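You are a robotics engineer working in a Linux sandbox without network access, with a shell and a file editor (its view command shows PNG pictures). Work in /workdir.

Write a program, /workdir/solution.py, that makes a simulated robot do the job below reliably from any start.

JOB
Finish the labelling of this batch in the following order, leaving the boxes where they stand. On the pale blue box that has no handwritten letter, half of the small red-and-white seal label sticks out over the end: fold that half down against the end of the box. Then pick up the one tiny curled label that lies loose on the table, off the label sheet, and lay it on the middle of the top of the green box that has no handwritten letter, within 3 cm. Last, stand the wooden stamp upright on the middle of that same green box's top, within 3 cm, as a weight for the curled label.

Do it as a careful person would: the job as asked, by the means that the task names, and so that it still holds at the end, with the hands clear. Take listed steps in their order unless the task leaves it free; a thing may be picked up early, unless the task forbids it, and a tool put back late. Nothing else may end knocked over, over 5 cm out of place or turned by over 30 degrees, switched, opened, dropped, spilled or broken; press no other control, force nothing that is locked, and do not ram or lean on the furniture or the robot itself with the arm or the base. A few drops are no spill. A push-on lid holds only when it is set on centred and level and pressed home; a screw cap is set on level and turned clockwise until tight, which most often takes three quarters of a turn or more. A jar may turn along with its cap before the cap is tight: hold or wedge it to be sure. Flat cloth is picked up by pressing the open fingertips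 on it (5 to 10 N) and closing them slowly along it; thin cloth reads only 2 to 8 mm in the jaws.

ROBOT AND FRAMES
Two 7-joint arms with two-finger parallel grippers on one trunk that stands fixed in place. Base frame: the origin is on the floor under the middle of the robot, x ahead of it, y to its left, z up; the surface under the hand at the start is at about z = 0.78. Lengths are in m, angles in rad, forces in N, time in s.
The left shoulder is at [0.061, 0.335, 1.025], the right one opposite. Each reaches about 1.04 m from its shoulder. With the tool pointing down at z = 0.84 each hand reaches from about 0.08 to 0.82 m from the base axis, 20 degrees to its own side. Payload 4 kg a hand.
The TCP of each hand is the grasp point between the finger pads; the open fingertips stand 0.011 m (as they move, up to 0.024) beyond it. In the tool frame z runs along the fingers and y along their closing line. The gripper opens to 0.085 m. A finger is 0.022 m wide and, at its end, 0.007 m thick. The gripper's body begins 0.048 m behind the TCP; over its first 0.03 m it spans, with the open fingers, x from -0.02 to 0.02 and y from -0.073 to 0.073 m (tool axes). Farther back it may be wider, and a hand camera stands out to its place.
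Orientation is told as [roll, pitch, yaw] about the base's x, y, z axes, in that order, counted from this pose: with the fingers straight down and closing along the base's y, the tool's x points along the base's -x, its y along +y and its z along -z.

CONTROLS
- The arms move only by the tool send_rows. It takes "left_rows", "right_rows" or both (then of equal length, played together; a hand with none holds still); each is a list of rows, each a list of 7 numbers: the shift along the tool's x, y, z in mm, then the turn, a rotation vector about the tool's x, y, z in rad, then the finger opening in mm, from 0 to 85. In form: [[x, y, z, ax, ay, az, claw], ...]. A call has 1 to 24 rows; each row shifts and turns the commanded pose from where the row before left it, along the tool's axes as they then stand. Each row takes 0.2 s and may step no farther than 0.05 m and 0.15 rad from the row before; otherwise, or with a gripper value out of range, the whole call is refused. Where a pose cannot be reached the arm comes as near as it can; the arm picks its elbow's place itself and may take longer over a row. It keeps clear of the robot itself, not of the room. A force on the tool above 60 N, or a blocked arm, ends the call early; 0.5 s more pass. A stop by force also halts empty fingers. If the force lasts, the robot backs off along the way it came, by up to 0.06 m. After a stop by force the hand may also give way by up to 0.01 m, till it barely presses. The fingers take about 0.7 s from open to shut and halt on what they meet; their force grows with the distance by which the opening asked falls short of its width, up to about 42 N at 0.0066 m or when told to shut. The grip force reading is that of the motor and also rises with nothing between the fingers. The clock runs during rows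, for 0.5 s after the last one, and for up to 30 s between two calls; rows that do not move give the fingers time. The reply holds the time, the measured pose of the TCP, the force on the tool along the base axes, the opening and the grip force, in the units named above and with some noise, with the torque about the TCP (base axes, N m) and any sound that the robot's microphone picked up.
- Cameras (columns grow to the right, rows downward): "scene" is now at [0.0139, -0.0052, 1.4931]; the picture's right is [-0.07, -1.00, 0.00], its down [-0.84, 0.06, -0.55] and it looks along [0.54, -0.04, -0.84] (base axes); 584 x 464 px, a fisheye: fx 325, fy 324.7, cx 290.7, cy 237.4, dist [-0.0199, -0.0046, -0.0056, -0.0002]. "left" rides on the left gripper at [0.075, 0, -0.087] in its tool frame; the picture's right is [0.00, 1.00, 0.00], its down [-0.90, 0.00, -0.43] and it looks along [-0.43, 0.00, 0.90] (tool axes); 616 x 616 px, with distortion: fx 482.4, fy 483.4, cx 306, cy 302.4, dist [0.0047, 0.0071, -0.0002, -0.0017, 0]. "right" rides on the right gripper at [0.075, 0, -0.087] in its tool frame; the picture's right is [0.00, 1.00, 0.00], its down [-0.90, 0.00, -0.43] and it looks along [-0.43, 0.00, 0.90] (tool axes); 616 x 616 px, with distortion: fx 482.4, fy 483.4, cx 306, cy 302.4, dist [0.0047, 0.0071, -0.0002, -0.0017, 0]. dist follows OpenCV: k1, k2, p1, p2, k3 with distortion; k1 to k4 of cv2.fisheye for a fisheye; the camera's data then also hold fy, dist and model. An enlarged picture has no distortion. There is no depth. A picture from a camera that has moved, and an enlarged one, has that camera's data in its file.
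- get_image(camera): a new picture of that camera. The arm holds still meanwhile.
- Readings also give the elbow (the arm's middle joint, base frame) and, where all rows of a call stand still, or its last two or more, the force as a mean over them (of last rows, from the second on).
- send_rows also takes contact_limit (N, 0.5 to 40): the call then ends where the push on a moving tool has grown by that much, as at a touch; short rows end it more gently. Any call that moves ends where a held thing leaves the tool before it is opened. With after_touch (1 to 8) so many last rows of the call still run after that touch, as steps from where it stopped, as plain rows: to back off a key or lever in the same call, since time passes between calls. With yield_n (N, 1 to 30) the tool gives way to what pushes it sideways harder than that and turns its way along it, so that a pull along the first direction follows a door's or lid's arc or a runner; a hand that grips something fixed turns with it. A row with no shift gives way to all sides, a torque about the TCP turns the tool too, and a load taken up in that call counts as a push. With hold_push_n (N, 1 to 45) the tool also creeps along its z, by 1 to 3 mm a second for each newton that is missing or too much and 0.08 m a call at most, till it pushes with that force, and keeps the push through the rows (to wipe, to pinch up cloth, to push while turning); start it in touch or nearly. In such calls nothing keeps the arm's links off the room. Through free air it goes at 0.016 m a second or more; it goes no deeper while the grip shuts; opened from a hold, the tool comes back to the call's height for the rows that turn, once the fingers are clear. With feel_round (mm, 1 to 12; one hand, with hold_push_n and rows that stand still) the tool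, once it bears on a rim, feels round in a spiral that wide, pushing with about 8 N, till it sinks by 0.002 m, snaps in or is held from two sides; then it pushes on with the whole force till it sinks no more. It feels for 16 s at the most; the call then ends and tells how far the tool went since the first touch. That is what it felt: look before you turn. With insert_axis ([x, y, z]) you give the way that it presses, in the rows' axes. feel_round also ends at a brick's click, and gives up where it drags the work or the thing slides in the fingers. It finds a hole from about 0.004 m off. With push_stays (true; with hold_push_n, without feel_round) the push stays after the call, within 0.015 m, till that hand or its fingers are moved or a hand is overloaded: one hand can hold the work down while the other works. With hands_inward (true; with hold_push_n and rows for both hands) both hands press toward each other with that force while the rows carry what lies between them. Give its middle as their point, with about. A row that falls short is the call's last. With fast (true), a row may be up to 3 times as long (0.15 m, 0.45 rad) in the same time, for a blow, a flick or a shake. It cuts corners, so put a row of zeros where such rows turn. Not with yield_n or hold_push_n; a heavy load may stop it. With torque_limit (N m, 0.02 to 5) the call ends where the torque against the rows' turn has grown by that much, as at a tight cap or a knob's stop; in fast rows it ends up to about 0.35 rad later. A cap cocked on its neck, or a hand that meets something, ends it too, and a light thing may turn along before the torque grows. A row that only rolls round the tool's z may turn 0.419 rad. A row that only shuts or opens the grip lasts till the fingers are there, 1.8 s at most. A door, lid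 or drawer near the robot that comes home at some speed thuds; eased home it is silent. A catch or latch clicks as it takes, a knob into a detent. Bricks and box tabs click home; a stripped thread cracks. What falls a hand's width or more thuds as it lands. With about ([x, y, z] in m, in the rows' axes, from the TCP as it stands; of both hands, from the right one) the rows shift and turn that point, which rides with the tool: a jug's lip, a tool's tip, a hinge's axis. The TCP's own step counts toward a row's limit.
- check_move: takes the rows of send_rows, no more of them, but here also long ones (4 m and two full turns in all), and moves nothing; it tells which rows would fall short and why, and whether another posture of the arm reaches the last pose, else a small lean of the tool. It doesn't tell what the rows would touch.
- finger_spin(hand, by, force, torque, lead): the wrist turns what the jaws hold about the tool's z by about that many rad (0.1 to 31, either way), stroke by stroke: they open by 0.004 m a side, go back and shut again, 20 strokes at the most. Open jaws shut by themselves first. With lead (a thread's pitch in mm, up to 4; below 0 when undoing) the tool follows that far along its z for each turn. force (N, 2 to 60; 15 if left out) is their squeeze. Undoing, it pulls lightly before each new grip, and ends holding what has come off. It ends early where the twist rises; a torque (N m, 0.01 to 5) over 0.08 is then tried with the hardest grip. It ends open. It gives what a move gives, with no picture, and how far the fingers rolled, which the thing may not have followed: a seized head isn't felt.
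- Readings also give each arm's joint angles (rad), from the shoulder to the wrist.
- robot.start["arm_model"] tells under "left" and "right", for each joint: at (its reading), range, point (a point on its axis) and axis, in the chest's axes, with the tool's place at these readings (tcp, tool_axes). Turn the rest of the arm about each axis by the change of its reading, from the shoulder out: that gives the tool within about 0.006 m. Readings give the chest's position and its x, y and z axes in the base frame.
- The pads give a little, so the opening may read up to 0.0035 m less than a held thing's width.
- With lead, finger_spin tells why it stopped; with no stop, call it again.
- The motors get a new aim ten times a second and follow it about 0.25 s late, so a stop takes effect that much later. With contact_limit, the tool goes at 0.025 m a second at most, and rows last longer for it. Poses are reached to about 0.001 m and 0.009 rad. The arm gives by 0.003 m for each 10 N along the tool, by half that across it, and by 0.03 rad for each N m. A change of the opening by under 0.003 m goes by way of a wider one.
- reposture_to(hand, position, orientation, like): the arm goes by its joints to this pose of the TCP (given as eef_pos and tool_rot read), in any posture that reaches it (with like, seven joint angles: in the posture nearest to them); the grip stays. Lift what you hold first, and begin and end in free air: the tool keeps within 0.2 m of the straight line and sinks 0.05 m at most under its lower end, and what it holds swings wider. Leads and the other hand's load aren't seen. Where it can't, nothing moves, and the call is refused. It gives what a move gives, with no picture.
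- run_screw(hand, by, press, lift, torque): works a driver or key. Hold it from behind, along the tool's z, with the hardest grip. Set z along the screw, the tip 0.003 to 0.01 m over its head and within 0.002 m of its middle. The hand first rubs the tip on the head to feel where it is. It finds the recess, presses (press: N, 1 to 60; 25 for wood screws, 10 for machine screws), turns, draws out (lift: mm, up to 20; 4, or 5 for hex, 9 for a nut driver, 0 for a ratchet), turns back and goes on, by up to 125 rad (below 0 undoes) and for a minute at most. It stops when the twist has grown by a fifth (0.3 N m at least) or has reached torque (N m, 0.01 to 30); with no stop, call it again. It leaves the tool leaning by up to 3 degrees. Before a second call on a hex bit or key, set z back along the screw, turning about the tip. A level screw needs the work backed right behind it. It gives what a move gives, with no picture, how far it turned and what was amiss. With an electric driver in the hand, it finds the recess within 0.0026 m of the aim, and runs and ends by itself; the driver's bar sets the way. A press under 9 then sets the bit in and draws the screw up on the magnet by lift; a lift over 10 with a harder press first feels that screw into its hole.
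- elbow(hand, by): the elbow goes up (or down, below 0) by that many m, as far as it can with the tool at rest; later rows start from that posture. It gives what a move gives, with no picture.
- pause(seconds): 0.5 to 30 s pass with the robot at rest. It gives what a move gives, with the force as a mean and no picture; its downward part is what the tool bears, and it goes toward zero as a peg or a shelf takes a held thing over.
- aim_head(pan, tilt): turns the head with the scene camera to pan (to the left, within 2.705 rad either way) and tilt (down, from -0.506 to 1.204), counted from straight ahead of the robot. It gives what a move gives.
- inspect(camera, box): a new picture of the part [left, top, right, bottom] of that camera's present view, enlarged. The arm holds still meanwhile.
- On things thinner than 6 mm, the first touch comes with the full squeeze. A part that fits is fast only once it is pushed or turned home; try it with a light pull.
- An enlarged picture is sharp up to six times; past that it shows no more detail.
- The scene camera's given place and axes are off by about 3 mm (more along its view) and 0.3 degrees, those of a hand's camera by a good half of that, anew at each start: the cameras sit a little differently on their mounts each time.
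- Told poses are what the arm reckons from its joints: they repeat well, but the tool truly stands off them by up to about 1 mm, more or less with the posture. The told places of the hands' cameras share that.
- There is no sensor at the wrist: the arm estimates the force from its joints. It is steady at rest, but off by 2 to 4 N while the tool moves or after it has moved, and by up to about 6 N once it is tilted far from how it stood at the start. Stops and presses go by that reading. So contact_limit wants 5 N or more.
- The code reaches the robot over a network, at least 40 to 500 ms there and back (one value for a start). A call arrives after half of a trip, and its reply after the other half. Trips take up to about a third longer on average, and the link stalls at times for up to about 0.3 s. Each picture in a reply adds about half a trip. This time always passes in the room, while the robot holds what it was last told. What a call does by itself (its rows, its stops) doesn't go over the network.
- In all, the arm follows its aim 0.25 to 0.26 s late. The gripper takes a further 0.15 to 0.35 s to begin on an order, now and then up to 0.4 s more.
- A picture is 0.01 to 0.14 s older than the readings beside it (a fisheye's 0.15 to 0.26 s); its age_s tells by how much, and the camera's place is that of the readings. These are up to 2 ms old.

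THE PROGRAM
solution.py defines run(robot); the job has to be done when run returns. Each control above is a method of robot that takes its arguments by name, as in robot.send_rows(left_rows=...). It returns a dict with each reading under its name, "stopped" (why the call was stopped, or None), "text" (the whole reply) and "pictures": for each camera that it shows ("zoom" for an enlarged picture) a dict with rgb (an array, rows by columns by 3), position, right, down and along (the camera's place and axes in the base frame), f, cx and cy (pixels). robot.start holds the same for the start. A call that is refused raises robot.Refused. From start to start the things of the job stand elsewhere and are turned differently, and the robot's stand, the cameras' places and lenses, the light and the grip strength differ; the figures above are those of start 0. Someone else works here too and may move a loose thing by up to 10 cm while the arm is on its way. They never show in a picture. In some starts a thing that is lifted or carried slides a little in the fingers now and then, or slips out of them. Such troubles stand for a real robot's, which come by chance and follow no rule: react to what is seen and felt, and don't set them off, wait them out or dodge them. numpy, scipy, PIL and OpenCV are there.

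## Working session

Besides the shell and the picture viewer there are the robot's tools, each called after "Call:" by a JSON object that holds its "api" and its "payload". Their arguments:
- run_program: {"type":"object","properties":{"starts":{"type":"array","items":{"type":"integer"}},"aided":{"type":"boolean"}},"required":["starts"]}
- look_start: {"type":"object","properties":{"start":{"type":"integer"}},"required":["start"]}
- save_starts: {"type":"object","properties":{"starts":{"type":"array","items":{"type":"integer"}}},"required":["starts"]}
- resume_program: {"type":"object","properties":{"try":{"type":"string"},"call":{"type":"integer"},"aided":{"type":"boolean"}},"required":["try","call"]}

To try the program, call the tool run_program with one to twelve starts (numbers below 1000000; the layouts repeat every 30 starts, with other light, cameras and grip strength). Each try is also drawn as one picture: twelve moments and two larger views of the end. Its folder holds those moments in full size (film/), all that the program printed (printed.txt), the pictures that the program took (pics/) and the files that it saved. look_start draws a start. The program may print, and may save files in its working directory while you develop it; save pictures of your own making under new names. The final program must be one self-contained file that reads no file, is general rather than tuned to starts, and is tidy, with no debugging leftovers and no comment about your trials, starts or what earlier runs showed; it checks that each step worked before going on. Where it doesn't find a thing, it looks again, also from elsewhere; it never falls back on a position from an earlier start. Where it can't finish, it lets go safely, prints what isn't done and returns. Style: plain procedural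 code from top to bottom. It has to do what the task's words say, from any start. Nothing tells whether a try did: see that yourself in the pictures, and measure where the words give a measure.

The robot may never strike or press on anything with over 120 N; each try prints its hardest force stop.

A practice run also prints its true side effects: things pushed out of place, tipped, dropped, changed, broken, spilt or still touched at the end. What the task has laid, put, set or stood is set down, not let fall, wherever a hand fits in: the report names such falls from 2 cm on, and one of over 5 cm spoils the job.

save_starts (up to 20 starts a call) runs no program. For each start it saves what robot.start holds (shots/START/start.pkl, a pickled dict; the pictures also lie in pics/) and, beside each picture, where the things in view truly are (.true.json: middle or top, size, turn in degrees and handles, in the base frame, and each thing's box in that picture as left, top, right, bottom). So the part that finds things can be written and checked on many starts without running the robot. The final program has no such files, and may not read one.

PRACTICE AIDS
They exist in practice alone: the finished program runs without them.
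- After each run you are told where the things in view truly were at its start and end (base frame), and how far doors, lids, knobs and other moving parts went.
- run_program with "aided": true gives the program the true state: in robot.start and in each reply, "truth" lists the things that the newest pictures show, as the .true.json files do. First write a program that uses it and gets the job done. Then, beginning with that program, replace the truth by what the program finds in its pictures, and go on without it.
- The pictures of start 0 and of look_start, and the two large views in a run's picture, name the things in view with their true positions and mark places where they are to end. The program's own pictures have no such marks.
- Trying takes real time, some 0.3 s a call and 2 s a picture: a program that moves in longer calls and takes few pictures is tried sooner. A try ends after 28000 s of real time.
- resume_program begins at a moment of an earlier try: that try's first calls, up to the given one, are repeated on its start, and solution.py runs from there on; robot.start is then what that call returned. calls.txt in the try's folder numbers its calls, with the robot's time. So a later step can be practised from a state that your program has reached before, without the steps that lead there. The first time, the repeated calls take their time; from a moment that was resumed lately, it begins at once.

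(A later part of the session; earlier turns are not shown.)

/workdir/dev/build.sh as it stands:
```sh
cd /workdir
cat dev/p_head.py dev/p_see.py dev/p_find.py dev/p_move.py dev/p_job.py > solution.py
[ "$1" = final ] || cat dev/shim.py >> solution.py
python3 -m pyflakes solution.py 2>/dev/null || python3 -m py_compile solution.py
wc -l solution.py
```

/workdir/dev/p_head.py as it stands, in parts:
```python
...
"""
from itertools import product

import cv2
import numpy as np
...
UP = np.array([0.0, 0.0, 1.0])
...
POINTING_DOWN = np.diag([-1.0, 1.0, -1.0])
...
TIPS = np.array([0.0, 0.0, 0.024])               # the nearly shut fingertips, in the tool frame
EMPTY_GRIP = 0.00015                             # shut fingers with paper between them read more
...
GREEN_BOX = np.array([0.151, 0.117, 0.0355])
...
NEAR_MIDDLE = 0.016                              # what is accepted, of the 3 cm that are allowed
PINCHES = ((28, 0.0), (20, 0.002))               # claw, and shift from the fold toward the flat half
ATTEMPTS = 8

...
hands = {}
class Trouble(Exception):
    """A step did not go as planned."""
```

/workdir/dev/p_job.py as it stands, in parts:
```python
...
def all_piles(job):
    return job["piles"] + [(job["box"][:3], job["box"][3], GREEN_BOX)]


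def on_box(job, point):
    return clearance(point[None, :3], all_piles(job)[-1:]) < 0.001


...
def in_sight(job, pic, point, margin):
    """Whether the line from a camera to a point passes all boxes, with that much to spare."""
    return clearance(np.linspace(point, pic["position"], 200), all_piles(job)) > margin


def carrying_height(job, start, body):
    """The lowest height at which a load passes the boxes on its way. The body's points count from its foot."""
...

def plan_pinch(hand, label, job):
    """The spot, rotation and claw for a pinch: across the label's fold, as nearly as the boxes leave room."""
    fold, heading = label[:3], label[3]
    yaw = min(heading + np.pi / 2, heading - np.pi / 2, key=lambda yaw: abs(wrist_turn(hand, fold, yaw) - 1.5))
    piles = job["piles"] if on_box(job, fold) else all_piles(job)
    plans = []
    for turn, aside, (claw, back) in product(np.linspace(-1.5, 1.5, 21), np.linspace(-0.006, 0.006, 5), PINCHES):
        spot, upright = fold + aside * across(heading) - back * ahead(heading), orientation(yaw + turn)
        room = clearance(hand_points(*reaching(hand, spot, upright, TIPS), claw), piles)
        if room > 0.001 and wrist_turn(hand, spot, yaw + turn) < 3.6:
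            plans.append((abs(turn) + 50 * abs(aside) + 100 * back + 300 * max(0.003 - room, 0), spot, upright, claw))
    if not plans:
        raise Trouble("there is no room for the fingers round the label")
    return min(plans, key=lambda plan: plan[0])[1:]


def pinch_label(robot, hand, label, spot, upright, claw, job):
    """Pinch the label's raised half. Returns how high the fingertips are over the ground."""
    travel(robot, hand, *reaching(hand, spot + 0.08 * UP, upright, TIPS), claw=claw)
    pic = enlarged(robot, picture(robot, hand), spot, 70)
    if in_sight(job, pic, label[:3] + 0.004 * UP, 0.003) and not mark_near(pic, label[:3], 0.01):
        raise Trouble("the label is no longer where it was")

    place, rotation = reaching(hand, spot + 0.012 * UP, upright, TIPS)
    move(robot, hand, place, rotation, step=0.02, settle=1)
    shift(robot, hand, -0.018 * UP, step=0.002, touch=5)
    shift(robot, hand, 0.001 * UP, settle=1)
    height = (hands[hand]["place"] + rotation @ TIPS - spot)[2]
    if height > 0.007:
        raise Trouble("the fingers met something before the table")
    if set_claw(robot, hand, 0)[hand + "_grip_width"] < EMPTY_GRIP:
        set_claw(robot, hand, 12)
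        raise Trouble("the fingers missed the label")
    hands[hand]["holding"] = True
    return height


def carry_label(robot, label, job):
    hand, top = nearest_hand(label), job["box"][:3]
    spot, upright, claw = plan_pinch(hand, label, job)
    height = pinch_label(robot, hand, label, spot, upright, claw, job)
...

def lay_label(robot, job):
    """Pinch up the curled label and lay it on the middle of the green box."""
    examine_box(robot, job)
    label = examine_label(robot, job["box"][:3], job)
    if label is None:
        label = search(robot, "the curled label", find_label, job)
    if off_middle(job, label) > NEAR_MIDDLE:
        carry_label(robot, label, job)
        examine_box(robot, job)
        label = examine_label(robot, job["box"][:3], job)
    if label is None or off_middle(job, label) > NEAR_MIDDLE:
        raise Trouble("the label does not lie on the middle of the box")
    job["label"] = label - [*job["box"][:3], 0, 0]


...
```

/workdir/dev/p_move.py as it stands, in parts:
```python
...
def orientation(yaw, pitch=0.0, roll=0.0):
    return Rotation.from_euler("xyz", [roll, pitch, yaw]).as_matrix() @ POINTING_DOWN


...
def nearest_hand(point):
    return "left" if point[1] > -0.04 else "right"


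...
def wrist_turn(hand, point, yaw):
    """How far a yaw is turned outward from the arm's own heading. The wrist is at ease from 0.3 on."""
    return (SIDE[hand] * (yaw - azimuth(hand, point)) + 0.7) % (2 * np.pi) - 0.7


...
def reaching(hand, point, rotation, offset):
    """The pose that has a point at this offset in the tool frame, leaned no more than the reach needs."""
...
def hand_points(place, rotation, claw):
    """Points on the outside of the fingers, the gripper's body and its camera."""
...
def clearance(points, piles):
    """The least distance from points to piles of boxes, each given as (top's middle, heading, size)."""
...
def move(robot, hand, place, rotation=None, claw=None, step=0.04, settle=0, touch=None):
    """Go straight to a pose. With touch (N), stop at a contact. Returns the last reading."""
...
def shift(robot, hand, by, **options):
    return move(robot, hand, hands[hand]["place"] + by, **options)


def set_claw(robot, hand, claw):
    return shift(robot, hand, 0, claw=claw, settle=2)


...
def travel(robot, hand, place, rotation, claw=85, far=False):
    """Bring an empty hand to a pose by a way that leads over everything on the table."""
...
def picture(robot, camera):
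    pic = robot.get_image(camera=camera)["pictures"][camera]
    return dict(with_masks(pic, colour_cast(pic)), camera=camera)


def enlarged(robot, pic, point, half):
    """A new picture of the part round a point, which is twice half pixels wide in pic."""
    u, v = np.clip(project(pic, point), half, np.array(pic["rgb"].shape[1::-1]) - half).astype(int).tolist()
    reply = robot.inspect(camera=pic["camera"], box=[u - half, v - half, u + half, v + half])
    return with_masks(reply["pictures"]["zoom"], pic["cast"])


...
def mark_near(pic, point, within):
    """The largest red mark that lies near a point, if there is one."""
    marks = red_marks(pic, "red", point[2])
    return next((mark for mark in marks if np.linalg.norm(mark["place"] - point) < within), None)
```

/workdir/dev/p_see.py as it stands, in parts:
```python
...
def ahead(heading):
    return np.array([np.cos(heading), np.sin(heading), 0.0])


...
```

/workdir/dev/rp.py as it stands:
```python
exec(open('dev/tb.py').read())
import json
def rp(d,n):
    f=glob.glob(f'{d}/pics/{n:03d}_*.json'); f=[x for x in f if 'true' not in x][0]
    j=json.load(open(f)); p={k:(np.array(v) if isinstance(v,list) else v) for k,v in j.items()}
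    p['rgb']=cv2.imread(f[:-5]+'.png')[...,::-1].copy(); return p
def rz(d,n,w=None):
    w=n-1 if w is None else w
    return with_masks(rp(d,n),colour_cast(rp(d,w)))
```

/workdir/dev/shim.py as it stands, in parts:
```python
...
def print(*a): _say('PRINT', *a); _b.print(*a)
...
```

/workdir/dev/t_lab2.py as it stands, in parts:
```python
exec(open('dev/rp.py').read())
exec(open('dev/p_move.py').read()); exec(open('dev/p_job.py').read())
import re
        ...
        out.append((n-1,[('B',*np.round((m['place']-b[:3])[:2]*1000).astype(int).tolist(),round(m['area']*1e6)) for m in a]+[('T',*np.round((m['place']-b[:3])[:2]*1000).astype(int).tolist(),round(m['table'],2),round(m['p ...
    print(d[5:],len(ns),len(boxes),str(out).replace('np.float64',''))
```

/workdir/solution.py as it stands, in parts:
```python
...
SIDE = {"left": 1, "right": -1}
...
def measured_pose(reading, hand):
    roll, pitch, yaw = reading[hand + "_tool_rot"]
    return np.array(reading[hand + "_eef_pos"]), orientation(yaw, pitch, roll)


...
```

View /workdir/v/a.png

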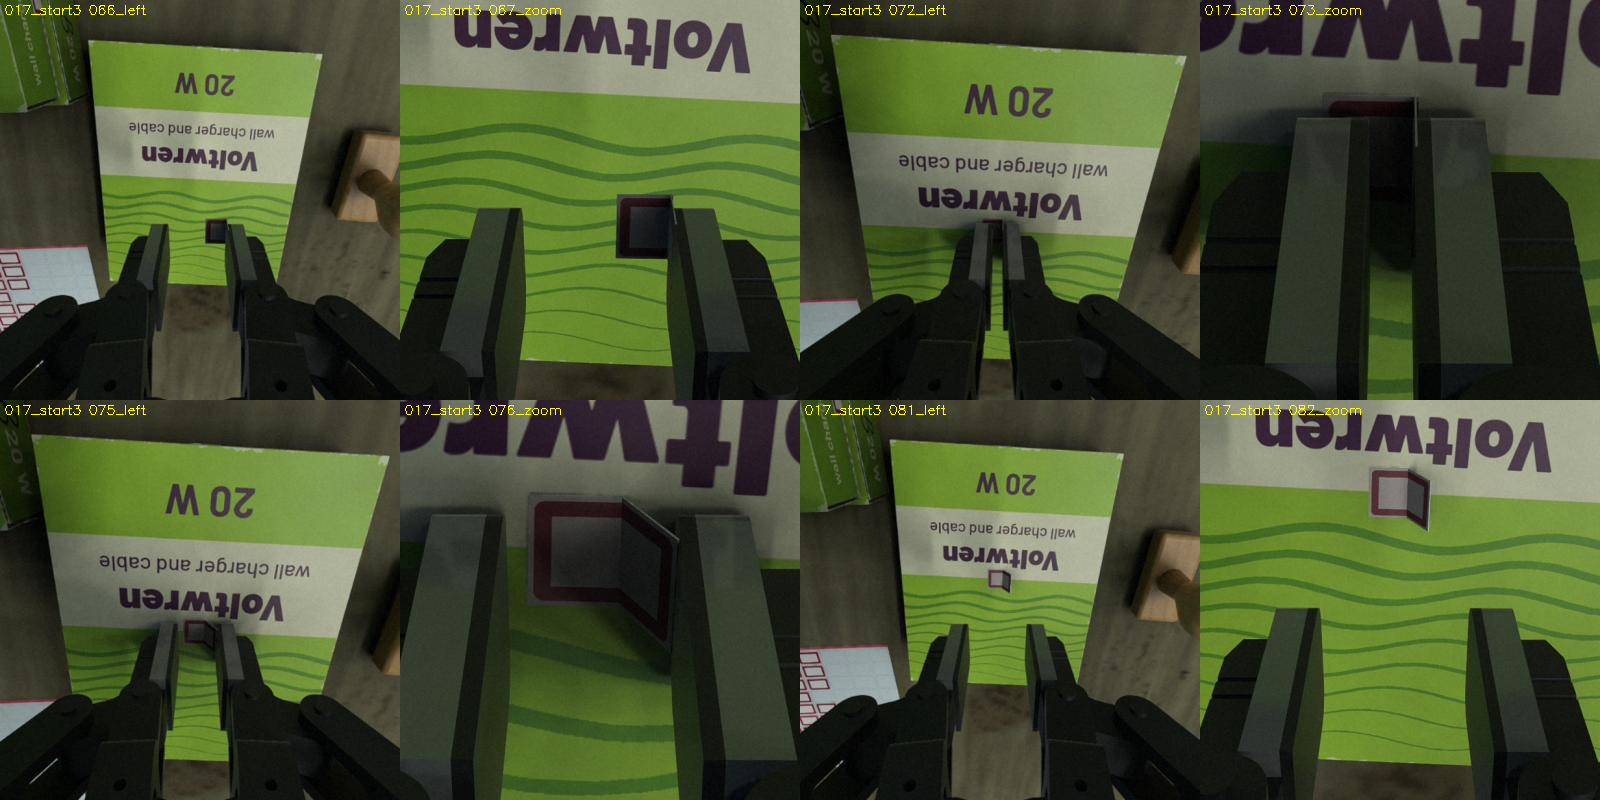

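```bash
cd /workdir && python3 - <<'E'
s=open('dev/p_job.py').read()
i=s.index('def plan_pinch'); j=s.index('def lay_label')
s=s[:i]+'''def plan_pinch(hand, label, job):
    """The spot, rotation and claw for a pinch: across the label's fold, as nearly as the boxes leave room."""
    fold, heading = label[:3], label[3]
    yaw = min(heading + np.pi / 2, heading - np.pi / 2, key=lambda yaw: abs(wrist_turn(hand, fold, yaw) - 1.5))
    piles = job["piles"] if on_box(job, fold) else all_piles(job)
    options = product(np.linspace(-1.5, 1.5, 41), np.linspace(-0.01, 0.01, 11), np.linspace(-0.002, 0.002, 3), (28, 22))
    for turn, aside, along, claw in sorted(options, key=pinch_cost):
        upright = orientation(yaw + turn)
        spot = fold - (28 - claw) / 3000 * ahead(heading) + upright @ (aside, along, 0)
        if wrist_turn(hand, spot, yaw + turn) < 3.6:
            if clearance(hand_points(*reaching(hand, spot, upright, TIPS), claw), piles) > 0.0025:
                return spot, upright, claw
    raise Trouble("there is no room for the fingers round the label")


def pinch_label(robot, hand, label, spot, upright, claw, job):
    """Pinch the label's raised half. Returns how high the fingertips are over the ground."""
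    travel(robot, hand, *reaching(hand, spot + 0.08 * UP, upright, TIPS), claw=claw)
    pic = enlarged(robot, picture(robot, hand), spot, 70)
    if in_sight(job, pic, label[:3] + 0.004 * UP, 0.003) and not mark_near(pic, label[:3], 0.01):
        raise Trouble("the label is no longer where it was")

    place, rotation = reaching(hand, spot + 0.012 * UP, upright, TIPS)
    move(robot, hand, place, rotation, step=0.005, settle=1, touch=8)
    shift(robot, hand, -0.018 * UP, step=0.002, touch=5)
    shift(robot, hand, 0.001 * UP, settle=1)
    height = (hands[hand]["place"] + rotation @ TIPS - spot)[2]
    if height > 0.007:
        raise Trouble("the fingers met something before the table")
    if set_claw(robot, hand, 0)[hand + "_grip_width"] < EMPTY_GRIP:
        set_claw(robot, hand, 12)
        raise Trouble("the fingers missed the label")
    hands[hand]["holding"] = True
    return height


def release_label(robot, hand, goal, upright):
    """Let the label go. While it clings to a finger, pin its flat half with the other one and open again."""
    hands[hand]["holding"] = False
    set_claw(robot, hand, 6)
    shift(robot, hand, 0.002 * UP, claw=24, settle=2)
    for push in (0.001, 0.002, 0.003):
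        move(robot, hand, *reaching(hand, goal + 0.06 * UP, upright, TIPS), step=0.015, settle=1)
        if mark_near(enlarged(robot, picture(robot, hand), goal, 120), goal, 0.022):
            return
        move(robot, hand, *reaching(hand, goal + 0.012 * UP, upright, TIPS), claw=4, step=0.015, settle=2)
        shift(robot, hand, -0.018 * UP, step=0.002, touch=5)
        shift(robot, hand, -push * UP, settle=1)
        set_claw(robot, hand, 16)
        shift(robot, hand, 0.012 * UP, claw=24, step=0.003)


def carry_label(robot, label, job):
    hand = nearest_hand(label)
    spot, upright, claw = plan_pinch(hand, label, job)
    height = pinch_label(robot, hand, label, spot, upright, claw, job)
    goal = job["box"][:3] + upright[:, 0] * (upright[:, 0] @ (spot - label[:3]))
    level = carrying_height(job, spot, hand_points(-upright @ TIPS, upright, 0))
    move(robot, hand, *reaching(hand, np.array([*spot[:2], level]), upright, TIPS), step=0.01)
    move(robot, hand, *reaching(hand, np.array([*goal[:2], level]), upright, TIPS), step=0.02)
    move(robot, hand, *reaching(hand, goal + (height + 0.002) * UP, upright, TIPS), step=0.004, settle=1, touch=5)
    release_label(robot, hand, goal, upright)


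'''+s[j:]
s=s.replace('''def plan_pinch(hand''','''def pinch_cost(option):
    turn, aside, along, claw = option
    return abs(turn) + 25 * abs(aside) + 4000 * aside ** 2 + 80 * abs(along) + 0.03 * (28 - claw)


def plan_pinch(hand''')
open('dev/p_job.py','w').write(s)
s=open('dev/p_head.py').read()
s=s.replace('PINCHES = ((28, 0.0), (20, 0.002))               # claw, and shift from the fold toward the flat half\n','')
open('dev/p_head.py','w').write(s)
E
cat > dev/t_pp.py <<'E'
exec(open('dev/rp.py').read())
exec(open('dev/p_move.py').read()); exec(open('dev/p_job.py').read())
for bx,by in ((.566,-.02),(.716,-.02),(.716,.18)):
  job={'box':np.array([bx,by,.8155,4.745]),'piles':[(np.array([bx+.159,by-.093,.851]),3.24,GREEN_BOX)]}
  for d,h in ((.024,.43),(.013,.93),(.0085,0.05),(.0075,3.1),(.006,0),(.011,1.5),(.003,-1.5)):
    lab=np.array([bx+.026,by+.0755+.001+d,.78,h,1.6]); t=time.time()
    try: spot,up,claw=plan_pinch('left',lab,job); yaw=Rotation.from_matrix(up@POINTING_DOWN).as_euler('xyz')[2]; print(d,h,np.round((spot-lab[:3])*1000,1),round((yaw-h)%np.pi-np.pi/2,2),claw,round(time.time()-t,2))
    except Trouble as e: print(d,h,e,round(time.time()-t,2))
E
python3 dev/t_pp.py
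```

```text
0.024 0.43 [-0.8  1.8  0. ] 0.0 28 0.0
0.013 0.93 [-0.1  2.   0. ] -0.9 28 0.06
0.0085 0.05 [-0.3  6.   0. ] -0.0 28 0.01
0.0075 3.1 [-0.2  6.   0. ] 0.07 28 0.01
0.006 0 [ 0. 10.  0.] -0.0 28 0.03
0.011 1.5 [1.1 7.9 0. ] 1.5 28 0.16
0.003 -1.5 [-0.1 12.   0. ] 1.5 22 0.17
0.024 0.43 [0. 0. 0.] 0.0 28 0.0
0.013 0.93 [-0.2  2.   0. ] -0.82 28 0.12
0.0085 0.05 [-0.3  6.   0. ] -0.0 28 0.01
0.0075 3.1 [-0.2  6.   0. ] 0.07 28 0.02
0.006 0 [-2.  8.  0.] -0.0 28 0.06
0.011 1.5 [1.1 7.9 0. ] 1.5 28 0.38
0.003 -1.5 [-0.1 12.   0. ] 1.5 22 0.45
0.024 0.43 [-0.8  1.8  0. ] 0.0 28 0.0
0.013 0.93 [-0.1  2.   0. ] -0.9 28 0.06
0.0085 0.05 [-0.3  6.   0. ] -0.0 28 0.01
0.0075 3.1 [-0.2  6.   0. ] 0.07 28 0.01
0.006 0 [ 0. 10.  0.] -0.0 28 0.03
0.011 1.5 [1.1 7.9 0. ] 1.5 28 0.14
0.003 -1.5 [-0.1 12.   0. ] 1.5 22 0.16
```

```bash
cd /workdir && python3 - <<'E'
s=open('dev/p_job.py').read()
i=s.index('def pinch_cost'); j=s.index('def pinch_label')
s=s[:i]+'''def plan_pinch(hand, label, job):
    """The spot, rotation and claw for a pinch: across the label's fold, as nearly as the boxes leave room."""
    fold, heading = label[:3], label[3]
    yaw = min(heading + np.pi / 2, heading - np.pi / 2, key=lambda yaw: abs(wrist_turn(hand, fold, yaw) - 1.5))
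    piles = job["piles"] if on_box(job, fold) else all_piles(job)
    options = [(abs(turn) + 3 * turn ** 2 + 25 * abs(aside) + 6000 * aside ** 2 + 150 * back, turn, aside, back, claw)
               for turn in np.linspace(-1.5, 1.5, 41) for aside in np.linspace(-0.012, 0.012, 13)
               for back, claw in ((0.0, 28), (0.002, 20))]
    for _, turn, aside, back, claw in sorted(options):
        upright = orientation(yaw + turn)
        spot = fold + aside * upright[:, 0] - back * ahead(heading)
        room = clearance(hand_points(*reaching(hand, spot, upright, TIPS), claw), piles)
        if room > 0.0025 and wrist_turn(hand, spot, yaw + turn) < 3.6:
            return spot, upright, claw
    raise Trouble("there is no room for the fingers round the label")


'''+s[j:]
open('dev/p_job.py','w').write(s)
s=open('dev/p_head.py').read()
s=s.replace('from itertools import product\n\n','')
open('dev/p_head.py','w').write(s)
E
python3 dev/t_pp.py | head -14; sh dev/build.sh; cat dev/drop.py >> solution.py
```

```text
0.024 0.43 [-0.8  1.8  0. ] 0.0 28 0.0
0.013 0.93 [-4.7 11.   0. ] -0.52 28 0.03
0.0085 0.05 [-0.3  6.   0. ] -0.0 28 0.0
0.0075 3.1 [-0.2  6.   0. ] 0.07 28 0.0
0.006 0 [ 0. 10.  0.] -0.0 28 0.01
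0.011 1.5 [ 2.6 11.7  0. ] 1.42 28 0.07
0.003 -1.5 [ 0.8 14.   0. ] 1.42 20 0.07
0.024 0.43 [0. 0. 0.] 0.0 28 0.0
0.013 0.93 [-4.7 11.   0. ] -0.52 28 0.08
0.0085 0.05 [-0.3  6.   0. ] -0.0 28 0.01
0.0075 3.1 [-0.2  6.   0. ] 0.07 28 0.01
0.006 0 [ 0. 10.  0.] -0.0 28 0.02
0.011 1.5 [ 3.4 11.5  0. ] 1.35 28 0.17
0.003 -1.5 [ 0.8 14.   0. ] 1.42 20 0.2
1009 solution.py
```

Call:
{"api": "run_program", "payload": {"starts": [3,5,6,7]}}

```text
start 3: the program crashed; ended at 105 s after 64 calls; force stops 0; side effects: curled stray label was let fall 4 cm into its place; picture: runs/018_start3/film.png
truly, at the start (base frame, m): seal end of the loosely sealed speaker box middle [0.707, -0.221, 0.907], turned to 22.0 degrees (shut 0.0, open 90.0); curled stray label middle [0.638, 0.178, 0.78], turned 115.0 degrees; face of the half-sealed charger box top [0.616, 0.08, 0.816], turned 2.0 degrees; rubber stamp middle [0.502, 0.075, 0.819], turned -90.0 degrees; rear flap of the half-sealed charger box middle [0.613, 0.154, 0.796], turned to 0.0 degrees (shut 0.0, open 70.0); half-sealed charger box middle [0.616, 0.08, 0.798], turned 2.0 degrees; seal label middle [0.705, -0.221, 0.899], turned 95.0 degrees; curled stray label end middle [0.644, 0.181, 0.784], turned to -64.0 degrees (shut 0.0, open 90.0); flap of the half-sealed charger box middle [0.619, 0.006, 0.797], turned to 0.0 degrees (shut 0.0, open 70.0); seal label middle [0.707, -0.132, 0.899], turned 94.0 degrees; flap of the loosely sealed speaker box middle [0.707, -0.222, 0.874], turned to -0.0 degrees (shut 0.0, open 70.0); seal end of the sealed speaker box marked f middle [0.711, -0.132, 0.903], turned to 90.0 degrees (shut 0.0, open 90.0); seal label middle [0.621, 0.004, 0.785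], turned 2.0 degrees; flap of the sealed speaker box marked f middle [0.708, -0.131, 0.874], turned to -0.0 degrees (shut 0.0, open 70.0); seal label middle [0.707, -0.219, 0.837], turned 96.0 degrees; seal label middle [0.698, -0.008, 0.82], turned -83.0 degrees
truly, at the end (base frame, m): curled stray label middle [0.663, 0.18, 0.78], turned -16.0 degrees; face of the half-sealed charger box top [0.616, 0.08, 0.816], turned 2.0 degrees; rubber stamp middle [0.502, 0.075, 0.819], turned -90.0 degrees; curled stray label end middle [0.662, 0.176, 0.785], turned to -90.5 degrees (shut 0.0, open 90.0); half-sealed charger box middle [0.616, 0.08, 0.798], turned 2.0 degrees; label sheet middle [0.706, 0.225, 0.78], turned -83.0 degrees; second strip of backing paper middle [0.738, 0.229, 0.78], turned to -4.0 degrees (shut 0.0, open 100.0); end of the label in the ninth column of the first  middle [0.756, 0.184, 0.781], turned to -0.0 degrees (shut 0.0, open 90.0); end of the label in the tenth column of the first  middle [0.757, 0.171, 0.781], turned to -0.0 degrees (shut 0.0, open 90.0); label in the ninth column of the first row middle [0.765, 0.186, 0.781], turned -83.0 degrees; label in the tenth column of the first row middle [0.766, 0.172, 0.781], turned -83.0 degrees; end of the label in the ninth column of the second middle [0.775, 0.187, 0.781], turned to 0.0 degrees (shut 0.0, open 90.0); end of the label in the eighth column of the secon middle [0.773, 0.2, 0.781], turned to 0.0 degrees (shut 0.0, open 90.0); end of the label in the tenth column of the second middle [0.777, 0.174, 0.781], turned to 0.0 degrees (shut 0.0, open 90.0); third strip of backing paper middle [0.764, 0.233, 0.78], turned to 0.0 degrees (shut 0.0, open 100.0); end of the label in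 the third column of the first  middle [0.745, 0.265, 0.781], turned to -0.0 degrees (shut 0.0, open 90.0)
truly, parts that move: seal end of the loosely sealed speaker box turns from 0 (shut) to 90 (open) degrees: 22 at the start, 22 to 22 on the way, 22 at the end; rear flap of the half-sealed charger box turns from 0 (shut) to 70 (open) degrees: 0 at the start, 0 to 0 on the way, 0 at the end; curled stray label end turns from 0 (shut) to 90 (open) degrees: -64 at the start, -96.5 to -64 on the way, -90.5 at the end; flap of the half-sealed charger box turns from 0 (shut) to 70 (open) degrees: 0 at the start, 0 to 0 on the way, 0 at the end; flap of the loosely sealed speaker box turns from 0 (shut) to 70 (open) degrees: -0 at the start, -0 to -0 on the way, -0 at the end; seal end of the sealed speaker box marked f turns from 0 (shut) to 90 (open) degrees: 90 at the start, 90 to 90 on the way, 90 at the end; flap of the sealed speaker box marked f turns from 0 (shut) to 70 (open) degrees: -0 at the start, -0 to -0 on the way, -0 at the end; flap of the sealed speaker box marked e turns from 0 (shut) to 70 (open) degrees: 0 at the start, 0 to 0 on the way, 0 at the end
T DROP at 0.13 moving False
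T DROP at 0.09 moving False
T the arm fell short of a pose
T the arm fell short of a pose
Traceback (most recent call last):
  File "solution.py", line 1009, in run
    def run(robot): _run(_Spy(robot))
                    ~~~~^^^^^^^^^^^^^
  File "solution.py", line 1051, in _run
    park(robot)
    ~~~~^^^^^^^
  File "solution.py", line 555, in park
    travel(robot, hand, place, turned(hand, place, 0.4), far=True)
    ~~~~~~^^^^^^^^^^^^^^^^^^^^^^^^^^^^^^^^^^^^^^^^^^^^^^^^^^^^^^^^
  File "solution.py", line 542, in travel
    move(robot, hand, raised(hand, here, here_rotation, height))
    ~~~~^^^^^^^^^^^^^^^^^^^^^^^^^^^^^^^^^^^^^^^^^^^^^^^^^^^^^^^^
  File "solution.py", line 511, in move
    raise Trouble("the arm fell short of a pose")
<run_path>.Trouble: the arm fell short of a pose

start 5: the program ran to its end; ended at 165 s after 120 calls; force stops 0; side effects: none; picture: runs/018_start5/film.png
truly, at the start (base frame, m): seal end of the loosely sealed speaker box middle [0.807, -0.321, 0.907], turned to 22.0 degrees (shut 0.0, open 90.0); curled stray label middle [0.738, 0.078, 0.78], turned 115.0 degrees; face of the half-sealed charger box top [0.716, -0.02, 0.816], turned 2.0 degrees; rubber stamp middle [0.501, -0.324, 0.819], turned -90.0 degrees; half-sealed charger box middle [0.716, -0.02, 0.798], turned 2.0 degrees; curled stray label end middle [0.744, 0.081, 0.784], turned to -64.0 degrees (shut 0.0, open 90.0); flap of the half-sealed charger box middle [0.719, -0.094, 0.797], turned to 0.0 degrees (shut 0.0, open 70.0); seal label middle [0.721, -0.096, 0.785], turned 2.0 degrees; seal label middle [0.798, -0.108, 0.82], turned -83.0 degrees; flap of the sealed charger box marked c middle [0.802, -0.122, 0.832], turned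 to 0.0 degrees (shut 0.0, open 70.0); seal end of the sealed charger box marked b middle [0.801, -0.119, 0.816], turned to 90.3 degrees (shut 0.0, open 90.0); seal label middle [0.796, -0.119, 0.811], turned 97.0 degrees; label sheet middle [0.806, 0.125, 0.78], turned -83.0 degrees; flap of the sealed charger box marked b middle [0.798, -0.119, 0.799], turned to 0.0 degrees (shut 0.0, open 70.0); seal label middle [0.807, -0.232, 0.899], turned 94.0 degrees; seal end of the sealed speaker box marked f middle [0.811, -0.232, 0.903], turned to 90.0 degrees (shut 0.0, open 90.0)
truly, at the end (base frame, m): curled stray label middle [0.736, 0.056, 0.816], turned -2.0 degrees; face of the half-sealed charger box top [0.716, -0.02, 0.816], turned 2.0 degrees; rubber stamp middle [0.501, -0.324, 0.819], turned -90.0 degrees; flap of the loosely sealed speaker box middle [0.807, -0.322, 0.874], turned to -0.0 degrees (shut 0.0, open 70.0)
truly, parts that move: seal end of the loosely sealed speaker box turns from 0 (shut) to 90 (open) degrees: 22 at the start, 22 to 22 on the way, 22 at the end; curled stray label end turns from 0 (shut) to 90 (open) degrees: -64 at the start, -99.9 to -64 on the way, -94.2 at the end; flap of the half-sealed charger box turns from 0 (shut) to 70 (open) degrees: 0 at the start, 0 to 0 on the way, 0 at the end; flap of the sealed charger box marked c turns from 0 (shut) to 70 (open) degrees: 0 at the start, 0 to 0 on the way, 0 at the end; seal end of the sealed charger box marked b turns from 0 (shut) to 90 (open) degrees: 90.3 at the start, 90.3 to 90.3 on the way, 90.3 at the end; flap of the sealed charger box marked b turns from 0 (shut) to 70 (open) degrees: 0 at the start, 0 to 0 on the way, 0 at the end; seal end of the sealed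 speaker box marked f turns from 0 (shut) to 90 (open) degrees: 90 at the start, 90 to 90 on the way, 90 at the end; flap of the loosely sealed speaker box turns from 0 (shut) to 70 (open) degrees: -0 at the start, -0 to -0 on the way, -0 at the end
T DROP at 0.23 moving False
T the fingers missed the label
T DROP at 0.07 moving True
T the fingers met something before the table
T the fingers met something before the table

start 6: the program ran to its end; ended at 127 s after 84 calls; force stops 1, the hardest at 60 N; side effects: label stray on the floor; picture: runs/018_start6/film.png
truly, at the start (base frame, m): seal end of the loosely sealed speaker box middle [0.807, -0.321, 0.907], turned to 22.0 degrees (shut 0.0, open 90.0); curled stray label middle [0.738, 0.078, 0.78], turned 115.0 degrees; face of the half-sealed charger box top [0.716, -0.02, 0.816], turned 2.0 degrees; rubber stamp middle [0.462, -0.06, 0.819], turned -90.0 degrees; rear flap of the half-sealed charger box middle [0.713, 0.054, 0.796], turned to 0.0 degrees (shut 0.0, open 70.0); half-sealed charger box middle [0.716, -0.02, 0.798], turned 2.0 degrees; curled stray label end middle [0.744, 0.081, 0.784], turned to -64.0 degrees (shut 0.0, open 90.0); seal label middle [0.805, -0.321, 0.899], turned 95.0 degrees; seal label middle [0.807, -0.232, 0.899], turned 94.0 degrees; flap of the loosely sealed speaker box middle [0.807, -0.322, 0.874], turned to -0.0 degrees (shut 0.0, open 70.0); flap of the sealed speaker box marked f middle [0.808, -0.231, 0.874], turned to -0.0 degrees (shut 0.0, open 70.0); label sheet middle [0.806, 0.125, 0.78], turned -83.0 degrees; seal label middle [0.807, -0.319, 0.837], turned 96.0 degrees
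truly, at the end (base frame, m): face of the half-sealed charger box top [0.716, -0.02, 0.816], turned 2.0 degrees; rubber stamp middle [0.462, -0.06, 0.819], turned -90.0 degrees; flap of the loosely sealed speaker box middle [0.807, -0.322, 0.874], turned to -0.0 degrees (shut 0.0, open 70.0)
truly, parts that move: seal end of the loosely sealed speaker box turns from 0 (shut) to 90 (open) degrees: 22 at the start, 22 to 22 on the way, 22 at the end; rear flap of the half-sealed charger box turns from 0 (shut) to 70 (open) degrees: 0 at the start, 0 to 0 on the way, 0 at the end; curled stray label end turns from 0 (shut) to 90 (open) degrees: -64 at the start, -99.3 to -64 on the way, -99.3 at the end; flap of the loosely sealed speaker box turns from 0 (shut) to 70 (open) degrees: -0 at the start, -0 to -0 on the way, -0 at the end; flap of the sealed speaker box marked f turns from 0 (shut) to 70 (open) degrees: -0 at the start, -0 to -0 on the way, -0 at the end; flap of the sealed charger box marked c turns from 0 (shut) to 70 (open) degrees: 0 at the start, 0 to 0 on the way, 0 at the end; seal end of the sealed charger box marked b turns from 0 (shut) to 90 (open) degrees: 90.3 at the start, 90.3 to 90.3 on the way, 90.3 at the end; flap of the sealed charger box marked b turns from 0 (shut) to 70 (open) degrees: 0 at the start, 0 to 0 on the way, 0 at the end
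T DROP at 0.21 moving False
T stopped in row 3 (left hand): the force on the tool passed its limit at 60 N (the readings are from after the stop); the commanded pose is now the measured one
T the curled label was not found

start 7: the program ran to its end; ended at 138 s after 65 calls; force stops 0; side effects: curled stray label was let fall 3 cm into its place; picture: runs/018_start7/film.png
truly, at the start (base frame, m): seal end of the loosely sealed speaker box middle [0.657, -0.321, 0.907], turned to 22.0 degrees (shut 0.0, open 90.0); curled stray label middle [0.588, 0.079, 0.78], turned 115.0 degrees; face of the half-sealed charger box top [0.566, -0.02, 0.816], turned 2.0 degrees; rubber stamp middle [0.335, -0.109, 0.819], turned -90.0 degrees; seal label middle [0.655, -0.321, 0.899], turned 95.0 degrees; flap of the loosely sealed speaker box middle [0.657, -0.322, 0.874], turned to -0.0 degrees (shut 0.0, open 70.0); rear flap of the half-sealed charger box middle [0.563, 0.054, 0.796], turned to 0.0 degrees (shut 0.0, open 70.0); seal label middle [0.657, -0.318, 0.837], turned 96.0 degrees; half-sealed charger box middle [0.566, -0.02, 0.798], turned 2.0 degrees; flap of the sealed speaker box marked f middle [0.658, -0.231, 0.874], turned to -0.0 degrees (shut 0.0, open 70.0); curled stray label end middle [0.594, 0.081, 0.784], turned to -64.0 degrees (shut 0.0, open 90.0); flap of the sealed speaker box marked e middle [0.658, -0.316, 0.812], turned to 0.0 degrees (shut 0.0, open 70.0); loosely sealed speaker box middle [0.722, -0.316, 0.872], turned -85.0 degrees; pocket speaker middle [0.728, -0.316, 0.867], turned -85.0 degrees; label sheet middle [0.656, 0.125, 0.78], turned -83.0 degrees; flap of the sealed speaker box marked d middle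 [0.659, -0.23, 0.812], turned to 0.0 degrees (shut 0.0, open 70.0)
truly, at the end (base frame, m): curled stray label middle [0.608, 0.063, 0.784], turned -160.0 degrees; face of the half-sealed charger box top [0.567, -0.02, 0.816], turned 2.0 degrees; rubber stamp middle [0.335, -0.109, 0.819], turned -90.0 degrees; flap of the loosely sealed speaker box middle [0.657, -0.322, 0.874], turned to -0.0 degrees (shut 0.0, open 70.0); flap of the sealed speaker box marked e middle [0.658, -0.316, 0.812], turned to 0.0 degrees (shut 0.0, open 70.0); loosely sealed speaker box middle [0.722, -0.316, 0.872], turned -85.0 degrees; flap of the sealed speaker box marked f middle [0.658, -0.231, 0.874], turned to -0.0 degrees (shut 0.0, open 70.0); sealed speaker box marked e middle [0.723, -0.31, 0.811], turned -84.0 degrees; flap of the sealed speaker box marked d middle [0.659, -0.23, 0.812], turned to 0.0 degrees (shut 0.0, open 70.0)
truly, parts that move: seal end of the loosely sealed speaker box turns from 0 (shut) to 90 (open) degrees: 22 at the start, 22 to 22 on the way, 22 at the end; flap of the loosely sealed speaker box turns from 0 (shut) to 70 (open) degrees: -0 at the start, -0 to -0 on the way, -0 at the end; rear flap of the half-sealed charger box turns from 0 (shut) to 70 (open) degrees: 0 at the start, 0 to 0 on the way, 0 at the end; flap of the sealed speaker box marked f turns from 0 (shut) to 70 (open) degrees: -0 at the start, -0 to -0 on the way, -0 at the end; curled stray label end turns from 0 (shut) to 90 (open) degrees: -64 at the start, -101.6 to -64 on the way, -101.6 at the end; flap of the sealed speaker box marked e turns from 0 (shut) to 70 (open) degrees: 0 at the start, 0 to 0 on the way, 0 at the end; flap of the sealed speaker box marked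 d turns from 0 (shut) to 70 (open) degrees: 0 at the start, 0 to 0 on the way, 0 at the end; flap of the sealed charger box marked c turns from 0 (shut) to 70 (open) degrees: 0 at the start, 0 to 0 on the way, 0 at the end
T DROP at 0.19 moving False
T the fingers met something before the table
T the fingers met something before the table
```

```bash
cd /workdir && f() { sed -E 's/np.float64//; s/array//g; s/: the force on the tool.*//' | grep -vE 'get_image|inspect|cover|follow_pile' | cut -c1-190; }; echo == 3; sed -n '/DROP at 0.09/,$p' runs/018_start3/log.txt | f; echo == 6; sed -n '/DROP at 0.21/,/PRINT T stopped/p' runs/018_start6/log.txt | f
```

```text
== 3
PRINT T DROP at 0.09 moving False
49 83.0 move<shift<let_go l [0.6401, 0.1703, 0.9152] [0.002, 0.002, 1.423] F [-0.5, 0.8, 0.6] w 0.0139 J [0.2, 0.8, -0.0, 1.1, 0.0, 1.3, 1.4] 
50 84.3 move<travel<look_at l [0.6404, 0.1705, 1.0305] [0.0, 0.002, 1.423] F [0.4, 0.6, -0.4] w 0.0139 J [0.2, 0.8, -0.1, 0.8, 0.0, 1.6, 1.4] 
51 88.5 swing<travel<look_at l [0.5791, 0.0838, 1.0299] [-0.003, 0.003, -0.077] F [1.3, 2.8, 0.8] w 0.0139 J [0.2, 0.7, -0.5, 0.9, 0.3, 1.6, 2.6] 
52 89.8 move<travel<look_at l [0.5798, 0.0835, 0.9634] [0.002, 0.0, -0.077] F [0.0, 2.2, 1.4] w 0.0853 J [0.2, 0.8, -0.5, 1.1, 0.4, 1.4, 2.5] 
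54 91.4 move<travel<look_at l [0.5797, 0.0833, 0.9635] [0.002, 0.0, -0.077] F [0.0, 2.5, 1.7] w 0.0853 J [0.2, 0.8, -0.5, 1.1, 0.4, 1.4, 2.5] 
   = measure_label (([0.6616, 0.1746, 0.78  , 4.4173, 1.6183]), (0.9239130434782609))
   = plan_pinch (([0.6547, 0.1858, 0.78  ]), ([ 0.   ,  0.   , -0.895]))
57 95.6 move<travel<pinch_label l [0.6462, 0.1746, 0.9424] [-0.002, -0.003, -0.801] F [-0.1, 0.8, 2.5] w 0.0204 J [-0.1, 1.3, -1.9, 1.0, 1.5, 2.0, 3.1]  left hand out of reach, approached as
PRINT T the arm fell short of a pose
58 98.1 move<travel<look_at l [0.5789, 0.0832, 0.9631] [0.005, -0.002, -0.075] F [0.9, 1.6, 0.7] w 0.0853 J [-0.0, 1.1, -1.6, 1.1, 1.2, 1.8, 2.1] 
60 99.8 move<travel<look_at l [0.5789, 0.0831, 0.9634] [0.005, -0.002, -0.075] F [0.9, 1.4, 1.1] w 0.0853 J [-0.0, 1.1, -1.6, 1.1, 1.2, 1.8, 2.1] 
   = measure_label (([0.6615, 0.1748, 0.78  , 4.4065, 1.6048]), (0.9185532136351808))
   = plan_pinch (([0.6547, 0.1862, 0.78  ]), ([ 0.    ,  0.    , -0.9058]))
63 103.3 move<travel<pinch_label l [0.6447, 0.1731, 0.9434] [0.002, 0.004, -0.803] F [-0.6, 2.1, 2.0] w 0.0204 J [-0.1, 1.3, -1.8, 1.0, 1.5, 1.9, 3.1]  left hand out of reach, approached as 
PRINT T the arm fell short of a pose
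64 104.5 move<travel<park l [0.643, 0.173, 0.9619] [0.002, 0.0, -0.794] F [-0.2, 2.2, 1.6] w 0.0204 J [-0.1, 1.4, -2.0, 0.9, 1.6, 2.0, 3.1]  left hand out of reach, approached as far as the 
== 6
PRINT T DROP at 0.21 moving False
28 46.2 move<shift<let_go l [0.7278, 0.0627, 0.9138] [-0.065, 0.073, 2.002] F [0.0, -0.4, -0.3] w 0.014 J [0.4, 1.1, 0.1, 0.5, -0.1, 1.5, 0.8] 
29 47.6 move<travel<look_at l [0.679, 0.0827, 1.029] [-0.065, 0.073, 2.002] F [0.6, 1.3, 0.3] w 0.014 J [0.4, 0.9, 0.1, 0.5, -0.1, 1.6, 0.8] 
30 53.6 swing<travel<look_at l [0.6422, 0.0061, 1.0298] [-0.035, -0.092, -0.145] F [0.0, -0.9, 0.7] w 0.014 J [0.4, 0.9, -0.6, 0.5, 0.5, 1.7, 2.6] 
31 55.3 move<travel<look_at l [0.6661, -0.0071, 0.9593] [-0.031, -0.092, -0.145] F [0.8, 0.6, -0.1] w 0.0852 J [0.4, 1.0, -0.6, 0.6, 0.5, 1.5, 2.6] 
33 56.6 move<travel<look_at l [0.6661, -0.0071, 0.9594] [-0.031, -0.092, -0.145] F [0.5, 0.6, -0.3] w 0.0852 J [0.4, 1.0, -0.6, 0.6, 0.5, 1.5, 2.6] 
   = measure_label (([0.7489, 0.0632, 0.78  , 4.9082, 2.2916]), (0.8111373785132651))
   = plan_pinch (([0.7515, 0.0768, 0.78  ]), ([0.    , 0.    , 1.3209]))
36 58.6 move<travel<pinch_label l [0.6424, 0.0069, 1.0295] [-0.031, -0.092, -0.145] F [1.8, 1.2, 0.4] w 0.0852 J [0.4, 0.9, -0.6, 0.5, 0.5, 1.7, 2.6] 
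37 62.6 swing<travel<pinch_label l [0.7022, 0.0955, 1.0297] [-0.145, 0.017, 1.319] F [0.2, 0.3, 1.4] w 0.0852 J [0.4, 0.9, 0.1, 0.5, -0.1, 1.6, 1.5] 
38 64.3 move<travel<pinch_label l [0.7356, 0.0825, 0.9397] [-0.152, 0.012, 1.32] F [0.5, -0.6, 1.1] w 0.02 J [0.4, 1.0, 0.1, 0.6, -0.1, 1.4, 1.5] 
39 65.5 move<travel<pinch_label l [0.748, 0.078, 0.8835] [-0.148, 0.016, 1.319] F [0.3, -0.2, 1.7] w 0.02 J [0.4, 1.1, 0.1, 0.6, -0.1, 1.3, 1.5] 
42 69.4 move<pinch_label<pinch_label l [0.7491, 0.0788, 0.8161] [-0.11, 0.016, 1.321] F [1.0, 0.3, 1.6] w 0.02 J [0.4, 1.2, 0.1, 0.6, -0.1, 1.3, 1.5] 
43 71.7 move<shift<pinch_label l [0.7492, 0.0785, 0.8057] [-0.108, 0.014, 1.321] F [1.3, -0.9, 3.2] w 0.02 J [0.4, 1.2, 0.1, 0.6, -0.1, 1.3, 1.5] stopped in row 9 (left hand)
44 72.7 move<shift<pinch_label l [0.749, 0.0784, 0.8067] [-0.11, 0.014, 1.321] F [1.2, -1.2, 1.6] w 0.02 J [0.4, 1.2, 0.1, 0.6, -0.1, 1.3, 1.5] 
45 74.9 move<shift<set_claw l [0.7494, 0.0808, 0.8063] [-0.108, 0.012, 1.321] F [1.5, 0.0, 0.7] w 0.0 J [0.4, 1.2, 0.1, 0.6, -0.1, 1.3, 1.5] stopped in row 3 (left hand)
PRINT T stopped in row 3 (left hand)
```

```bash
cd /workdir && f() { sed -E 's/np.float64//; s/array//g; s/: the force on the tool.*//; s/ J \[[^]]*\]//' | grep -vE 'get_image|inspect|cover|look_at|swing' | cut -c1-170; }; echo == 5; sed -n '/DROP at 0.23/,/PRINT T the fingers met/p' runs/018_start5/log.txt | f; echo == 7; sed -n '/DROP at 0.19/,/PRINT T the fingers met/p' runs/018_start7/log.txt | f
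```

```text
== 5
PRINT T DROP at 0.23 moving False
28 44.5 move<shift<let_go l [0.7278, 0.0607, 0.9147] [-0.068, 0.075, 2.011] F [0.0, 0.4, 1.2] w 0.014 
   = follow_pile [ 0.7161 -0.0183  0.8155  4.7526]
   = measure_label (([0.7578, 0.0989, 0.78  , 5.3052, 1.8026]), (0.920773313115997))
   = plan_pinch (([0.7578, 0.0989, 0.78  ]), ([0.    , 0.    , 0.5928]))
36 59.2 move<travel<pinch_label l [0.7408, 0.1045, 0.9399] [-0.112, -0.08, 0.597] F [0.2, 0.3, 1.1] w 0.0283 
37 60.4 move<travel<pinch_label l [0.7545, 0.1004, 0.8833] [-0.11, -0.085, 0.597] F [0.9, 0.2, 1.6] w 0.0283 
40 64.3 move<pinch_label<pinch_label l [0.7549, 0.1002, 0.8158] [-0.084, -0.06, 0.595] F [-0.5, 0.6, -0.4] w 0.0283 
41 66.8 move<shift<pinch_label l [0.7557, 0.0992, 0.8053] [-0.082, -0.06, 0.595] F [0.2, 1.1, 1.2] w 0.0283 stopped in row 10 (left hand)
42 67.8 move<shift<pinch_label l [0.7556, 0.0994, 0.8064] [-0.084, -0.06, 0.595] F [0.1, 0.5, 0.4] w 0.0283 
43 69.4 move<shift<set_claw l [0.7556, 0.0994, 0.8065] [-0.084, -0.06, 0.595] F [0.6, 0.5, 0.6] w 0.0 
44 70.9 move<shift<set_claw l [0.7556, 0.0994, 0.8066] [-0.084, -0.06, 0.595] F [1.0, 1.4, 1.0] w 0.012 
PRINT T the fingers missed the label
45 72.3 move<shift<let_go l [0.7498, 0.1011, 0.8667] [-0.086, -0.059, 0.595] F [-1.5, 1.5, 0.4] w 0.012 
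   = follow_pile [ 0.7162 -0.018   0.8155  4.7525]
59 86.2 move<travel<park l [0.6692, -0.026, 1.0297] [-0.178, 0.127, 1.691] F [0.9, 1.0, 0.7] w 0.0851 
61 92.5 move<travel<park l [0.48, 0.56, 1.0497] [-0.002, 0.003, 0.896] F [0.8, 0.2, 1.4] w 0.0851 
   = measure_label (([0.7585, 0.1696, 0.78  , 4.7042, 1.8093]), (0.897086709188071))
   = plan_pinch (([0.7585, 0.1696, 0.78  ]), ([ 0.    ,  0.    , -0.0082]))
73 100.2 move<travel<pinch_label l [0.7438, 0.1728, 0.9401] [-0.021, -0.085, -0.003] F [1.1, -1.8, 1.4] w 0.0283 
74 101.3 move<travel<pinch_label l [0.7567, 0.1703, 0.8839] [-0.021, -0.085, -0.003] F [1.0, 0.1, 1.6] w 0.0283 
77 105.2 move<pinch_label<pinch_label l [0.7572, 0.1697, 0.8161] [-0.012, -0.046, -0.007] F [-1.1, -1.0, -0.3] w 0.0283 
78 107.9 move<shift<pinch_label l [0.7572, 0.1697, 0.804] [-0.01, -0.044, -0.005] F [0.1, 0.6, 2.2] w 0.0283 stopped in row 10 (left hand)
79 108.9 move<shift<pinch_label l [0.7571, 0.1696, 0.805] [-0.012, -0.045, -0.007] F [0.6, 0.1, 1.1] w 0.0283 
80 110.6 move<shift<set_claw l [0.7571, 0.1696, 0.805] [-0.012, -0.045, -0.007] F [0.3, 0.0, 1.2] w 0.0003 
81 112.2 move<pinch_label<carry_label l [0.7562, 0.1697, 0.8545] [-0.012, -0.065, -0.005] F [0.3, -1.4, 1.3] w 0.0003 
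82 113.4 move<pinch_label<carry_label l [0.7525, 0.129, 0.8536] [-0.026, -0.086, -0.004] F [0.3, 0.8, 0.7] w 0.0003 
83 115.2 pinch_label<carry_label<lay_label l [0.7321, 0.051, 0.8538] [-0.028, -0.086, -0.004] F [0.5, 1.5, 0.3] w 0.014 
PRINT T DROP at 0.07 moving True
84 116.4 move<shift<let_go l [0.7261, 0.0524, 0.9141] [-0.028, -0.086, -0.004] F [0.9, -0.9, -0.8] w 0.014 
   = follow_pile [ 0.7163 -0.0184  0.8155  4.7509]
   = measure_label (([0.7584, 0.0614, 0.78  , 4.6708, 2.1065]), (0.8107023411371237))
   = plan_pinch (([0.7663, 0.0705, 0.78  ]), ([0.    , 0.    , 0.8584]))
91 123.1 move<travel<pinch_label l [0.6429, 0.0075, 1.0296] [-0.031, -0.093, -0.141] F [-0.3, -1.0, 0.1] w 0.0851 
93 127.6 move<travel<pinch_label l [0.7483, 0.0774, 0.9402] [-0.177, -0.063, 0.862] F [1.4, 0.3, 1.8] w 0.028 
94 128.8 move<travel<pinch_label l [0.7623, 0.0726, 0.8839] [-0.178, -0.066, 0.862] F [0.4, 0.1, 0.9] w 0.028 
97 132.3 move<pinch_label<pinch_label l [0.7639, 0.0712, 0.8361] [-0.157, -0.058, 0.859] F [0.5, 1.2, 3.3] w 0.028 stopped in row 13 (left hand)
98 133.8 move<shift<pinch_label l [0.7634, 0.0715, 0.836] [-0.164, -0.059, 0.86] F [0.7, -0.2, 3.1] w 0.028 stopped in row 5 (left hand)
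99 134.8 move<shift<pinch_label l [0.7627, 0.0718, 0.8362] [-0.152, -0.059, 0.859] F [1.8, -0.5, 3.7] w 0.028 
PRINT T the fingers met something before the table
== 7
PRINT T DROP at 0.19 moving False
28 68.3 move<shift<let_go l [0.5858, 0.0606, 0.9139] [0.002, -0.004, 1.916] F [0.8, 1.2, -0.2] w 0.014 
   = follow_pile [ 0.5659 -0.0184  0.8155  4.7427]
   = measure_label (([0.6081, 0.0615, 0.78  , 5.0502, 1.8174]), (0.8522322364284217))
   = plan_pinch (([0.6152, 0.0711, 0.78  ]), ([0.    , 0.    , 0.9378]))
36 83.7 move<travel<pinch_label l [0.5303, -0.009, 1.0302] [-0.003, 0.002, -0.258] F [1.4, -1.0, 0.0] w 0.0851 
38 89.0 move<travel<pinch_label l [0.615, 0.071, 0.9398] [0.001, -0.002, 0.939] F [-0.3, 0.1, 1.4] w 0.0281 
39 90.5 move<travel<pinch_label l [0.6149, 0.0713, 0.8836] [0.001, -0.002, 0.939] F [1.0, 0.5, 1.7] w 0.0281 
42 95.3 move<pinch_label<pinch_label l [0.6157, 0.0712, 0.8379] [0.0, -0.002, 0.937] F [-0.8, -0.3, 2.5] w 0.0281 stopped in row 12 (left hand)
43 97.5 move<shift<pinch_label l [0.6166, 0.0708, 0.8373] [-0.011, 0.003, 0.939] F [1.7, 1.5, 3.2] w 0.0281 stopped in row 6 (left hand)
44 98.8 move<shift<pinch_label l [0.6156, 0.071, 0.838] [0.002, 0.002, 0.939] F [2.3, 1.5, 0.6] w 0.0281 
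PRINT T the fingers met something before the table
```

```bash
cd /workdir && cat > dev/flick.py <<'E'

def _run(robot):
    for hand in SIDE:
        place, rotation = measured_pose(robot.start, hand)
        hands[hand] = {"place": place, "rotation": rotation, "claw": 28 if hand == 'left' else 85, "holding": False}
    hand = 'left'
    tips = hands[hand]['place'] + hands[hand]['rotation'] @ TIPS
    wide = picture(robot, hand)
    enlarged(robot, wide, tips, 80)
    for claw in (24, 20, 16, 12, 8, 4, 0):
        set_claw(robot, hand, claw)
        enlarged(robot, wide, tips, 80)
E
sh dev/build.sh; cat dev/flick.py >> solution.py
```

```text
1009 solution.py
```

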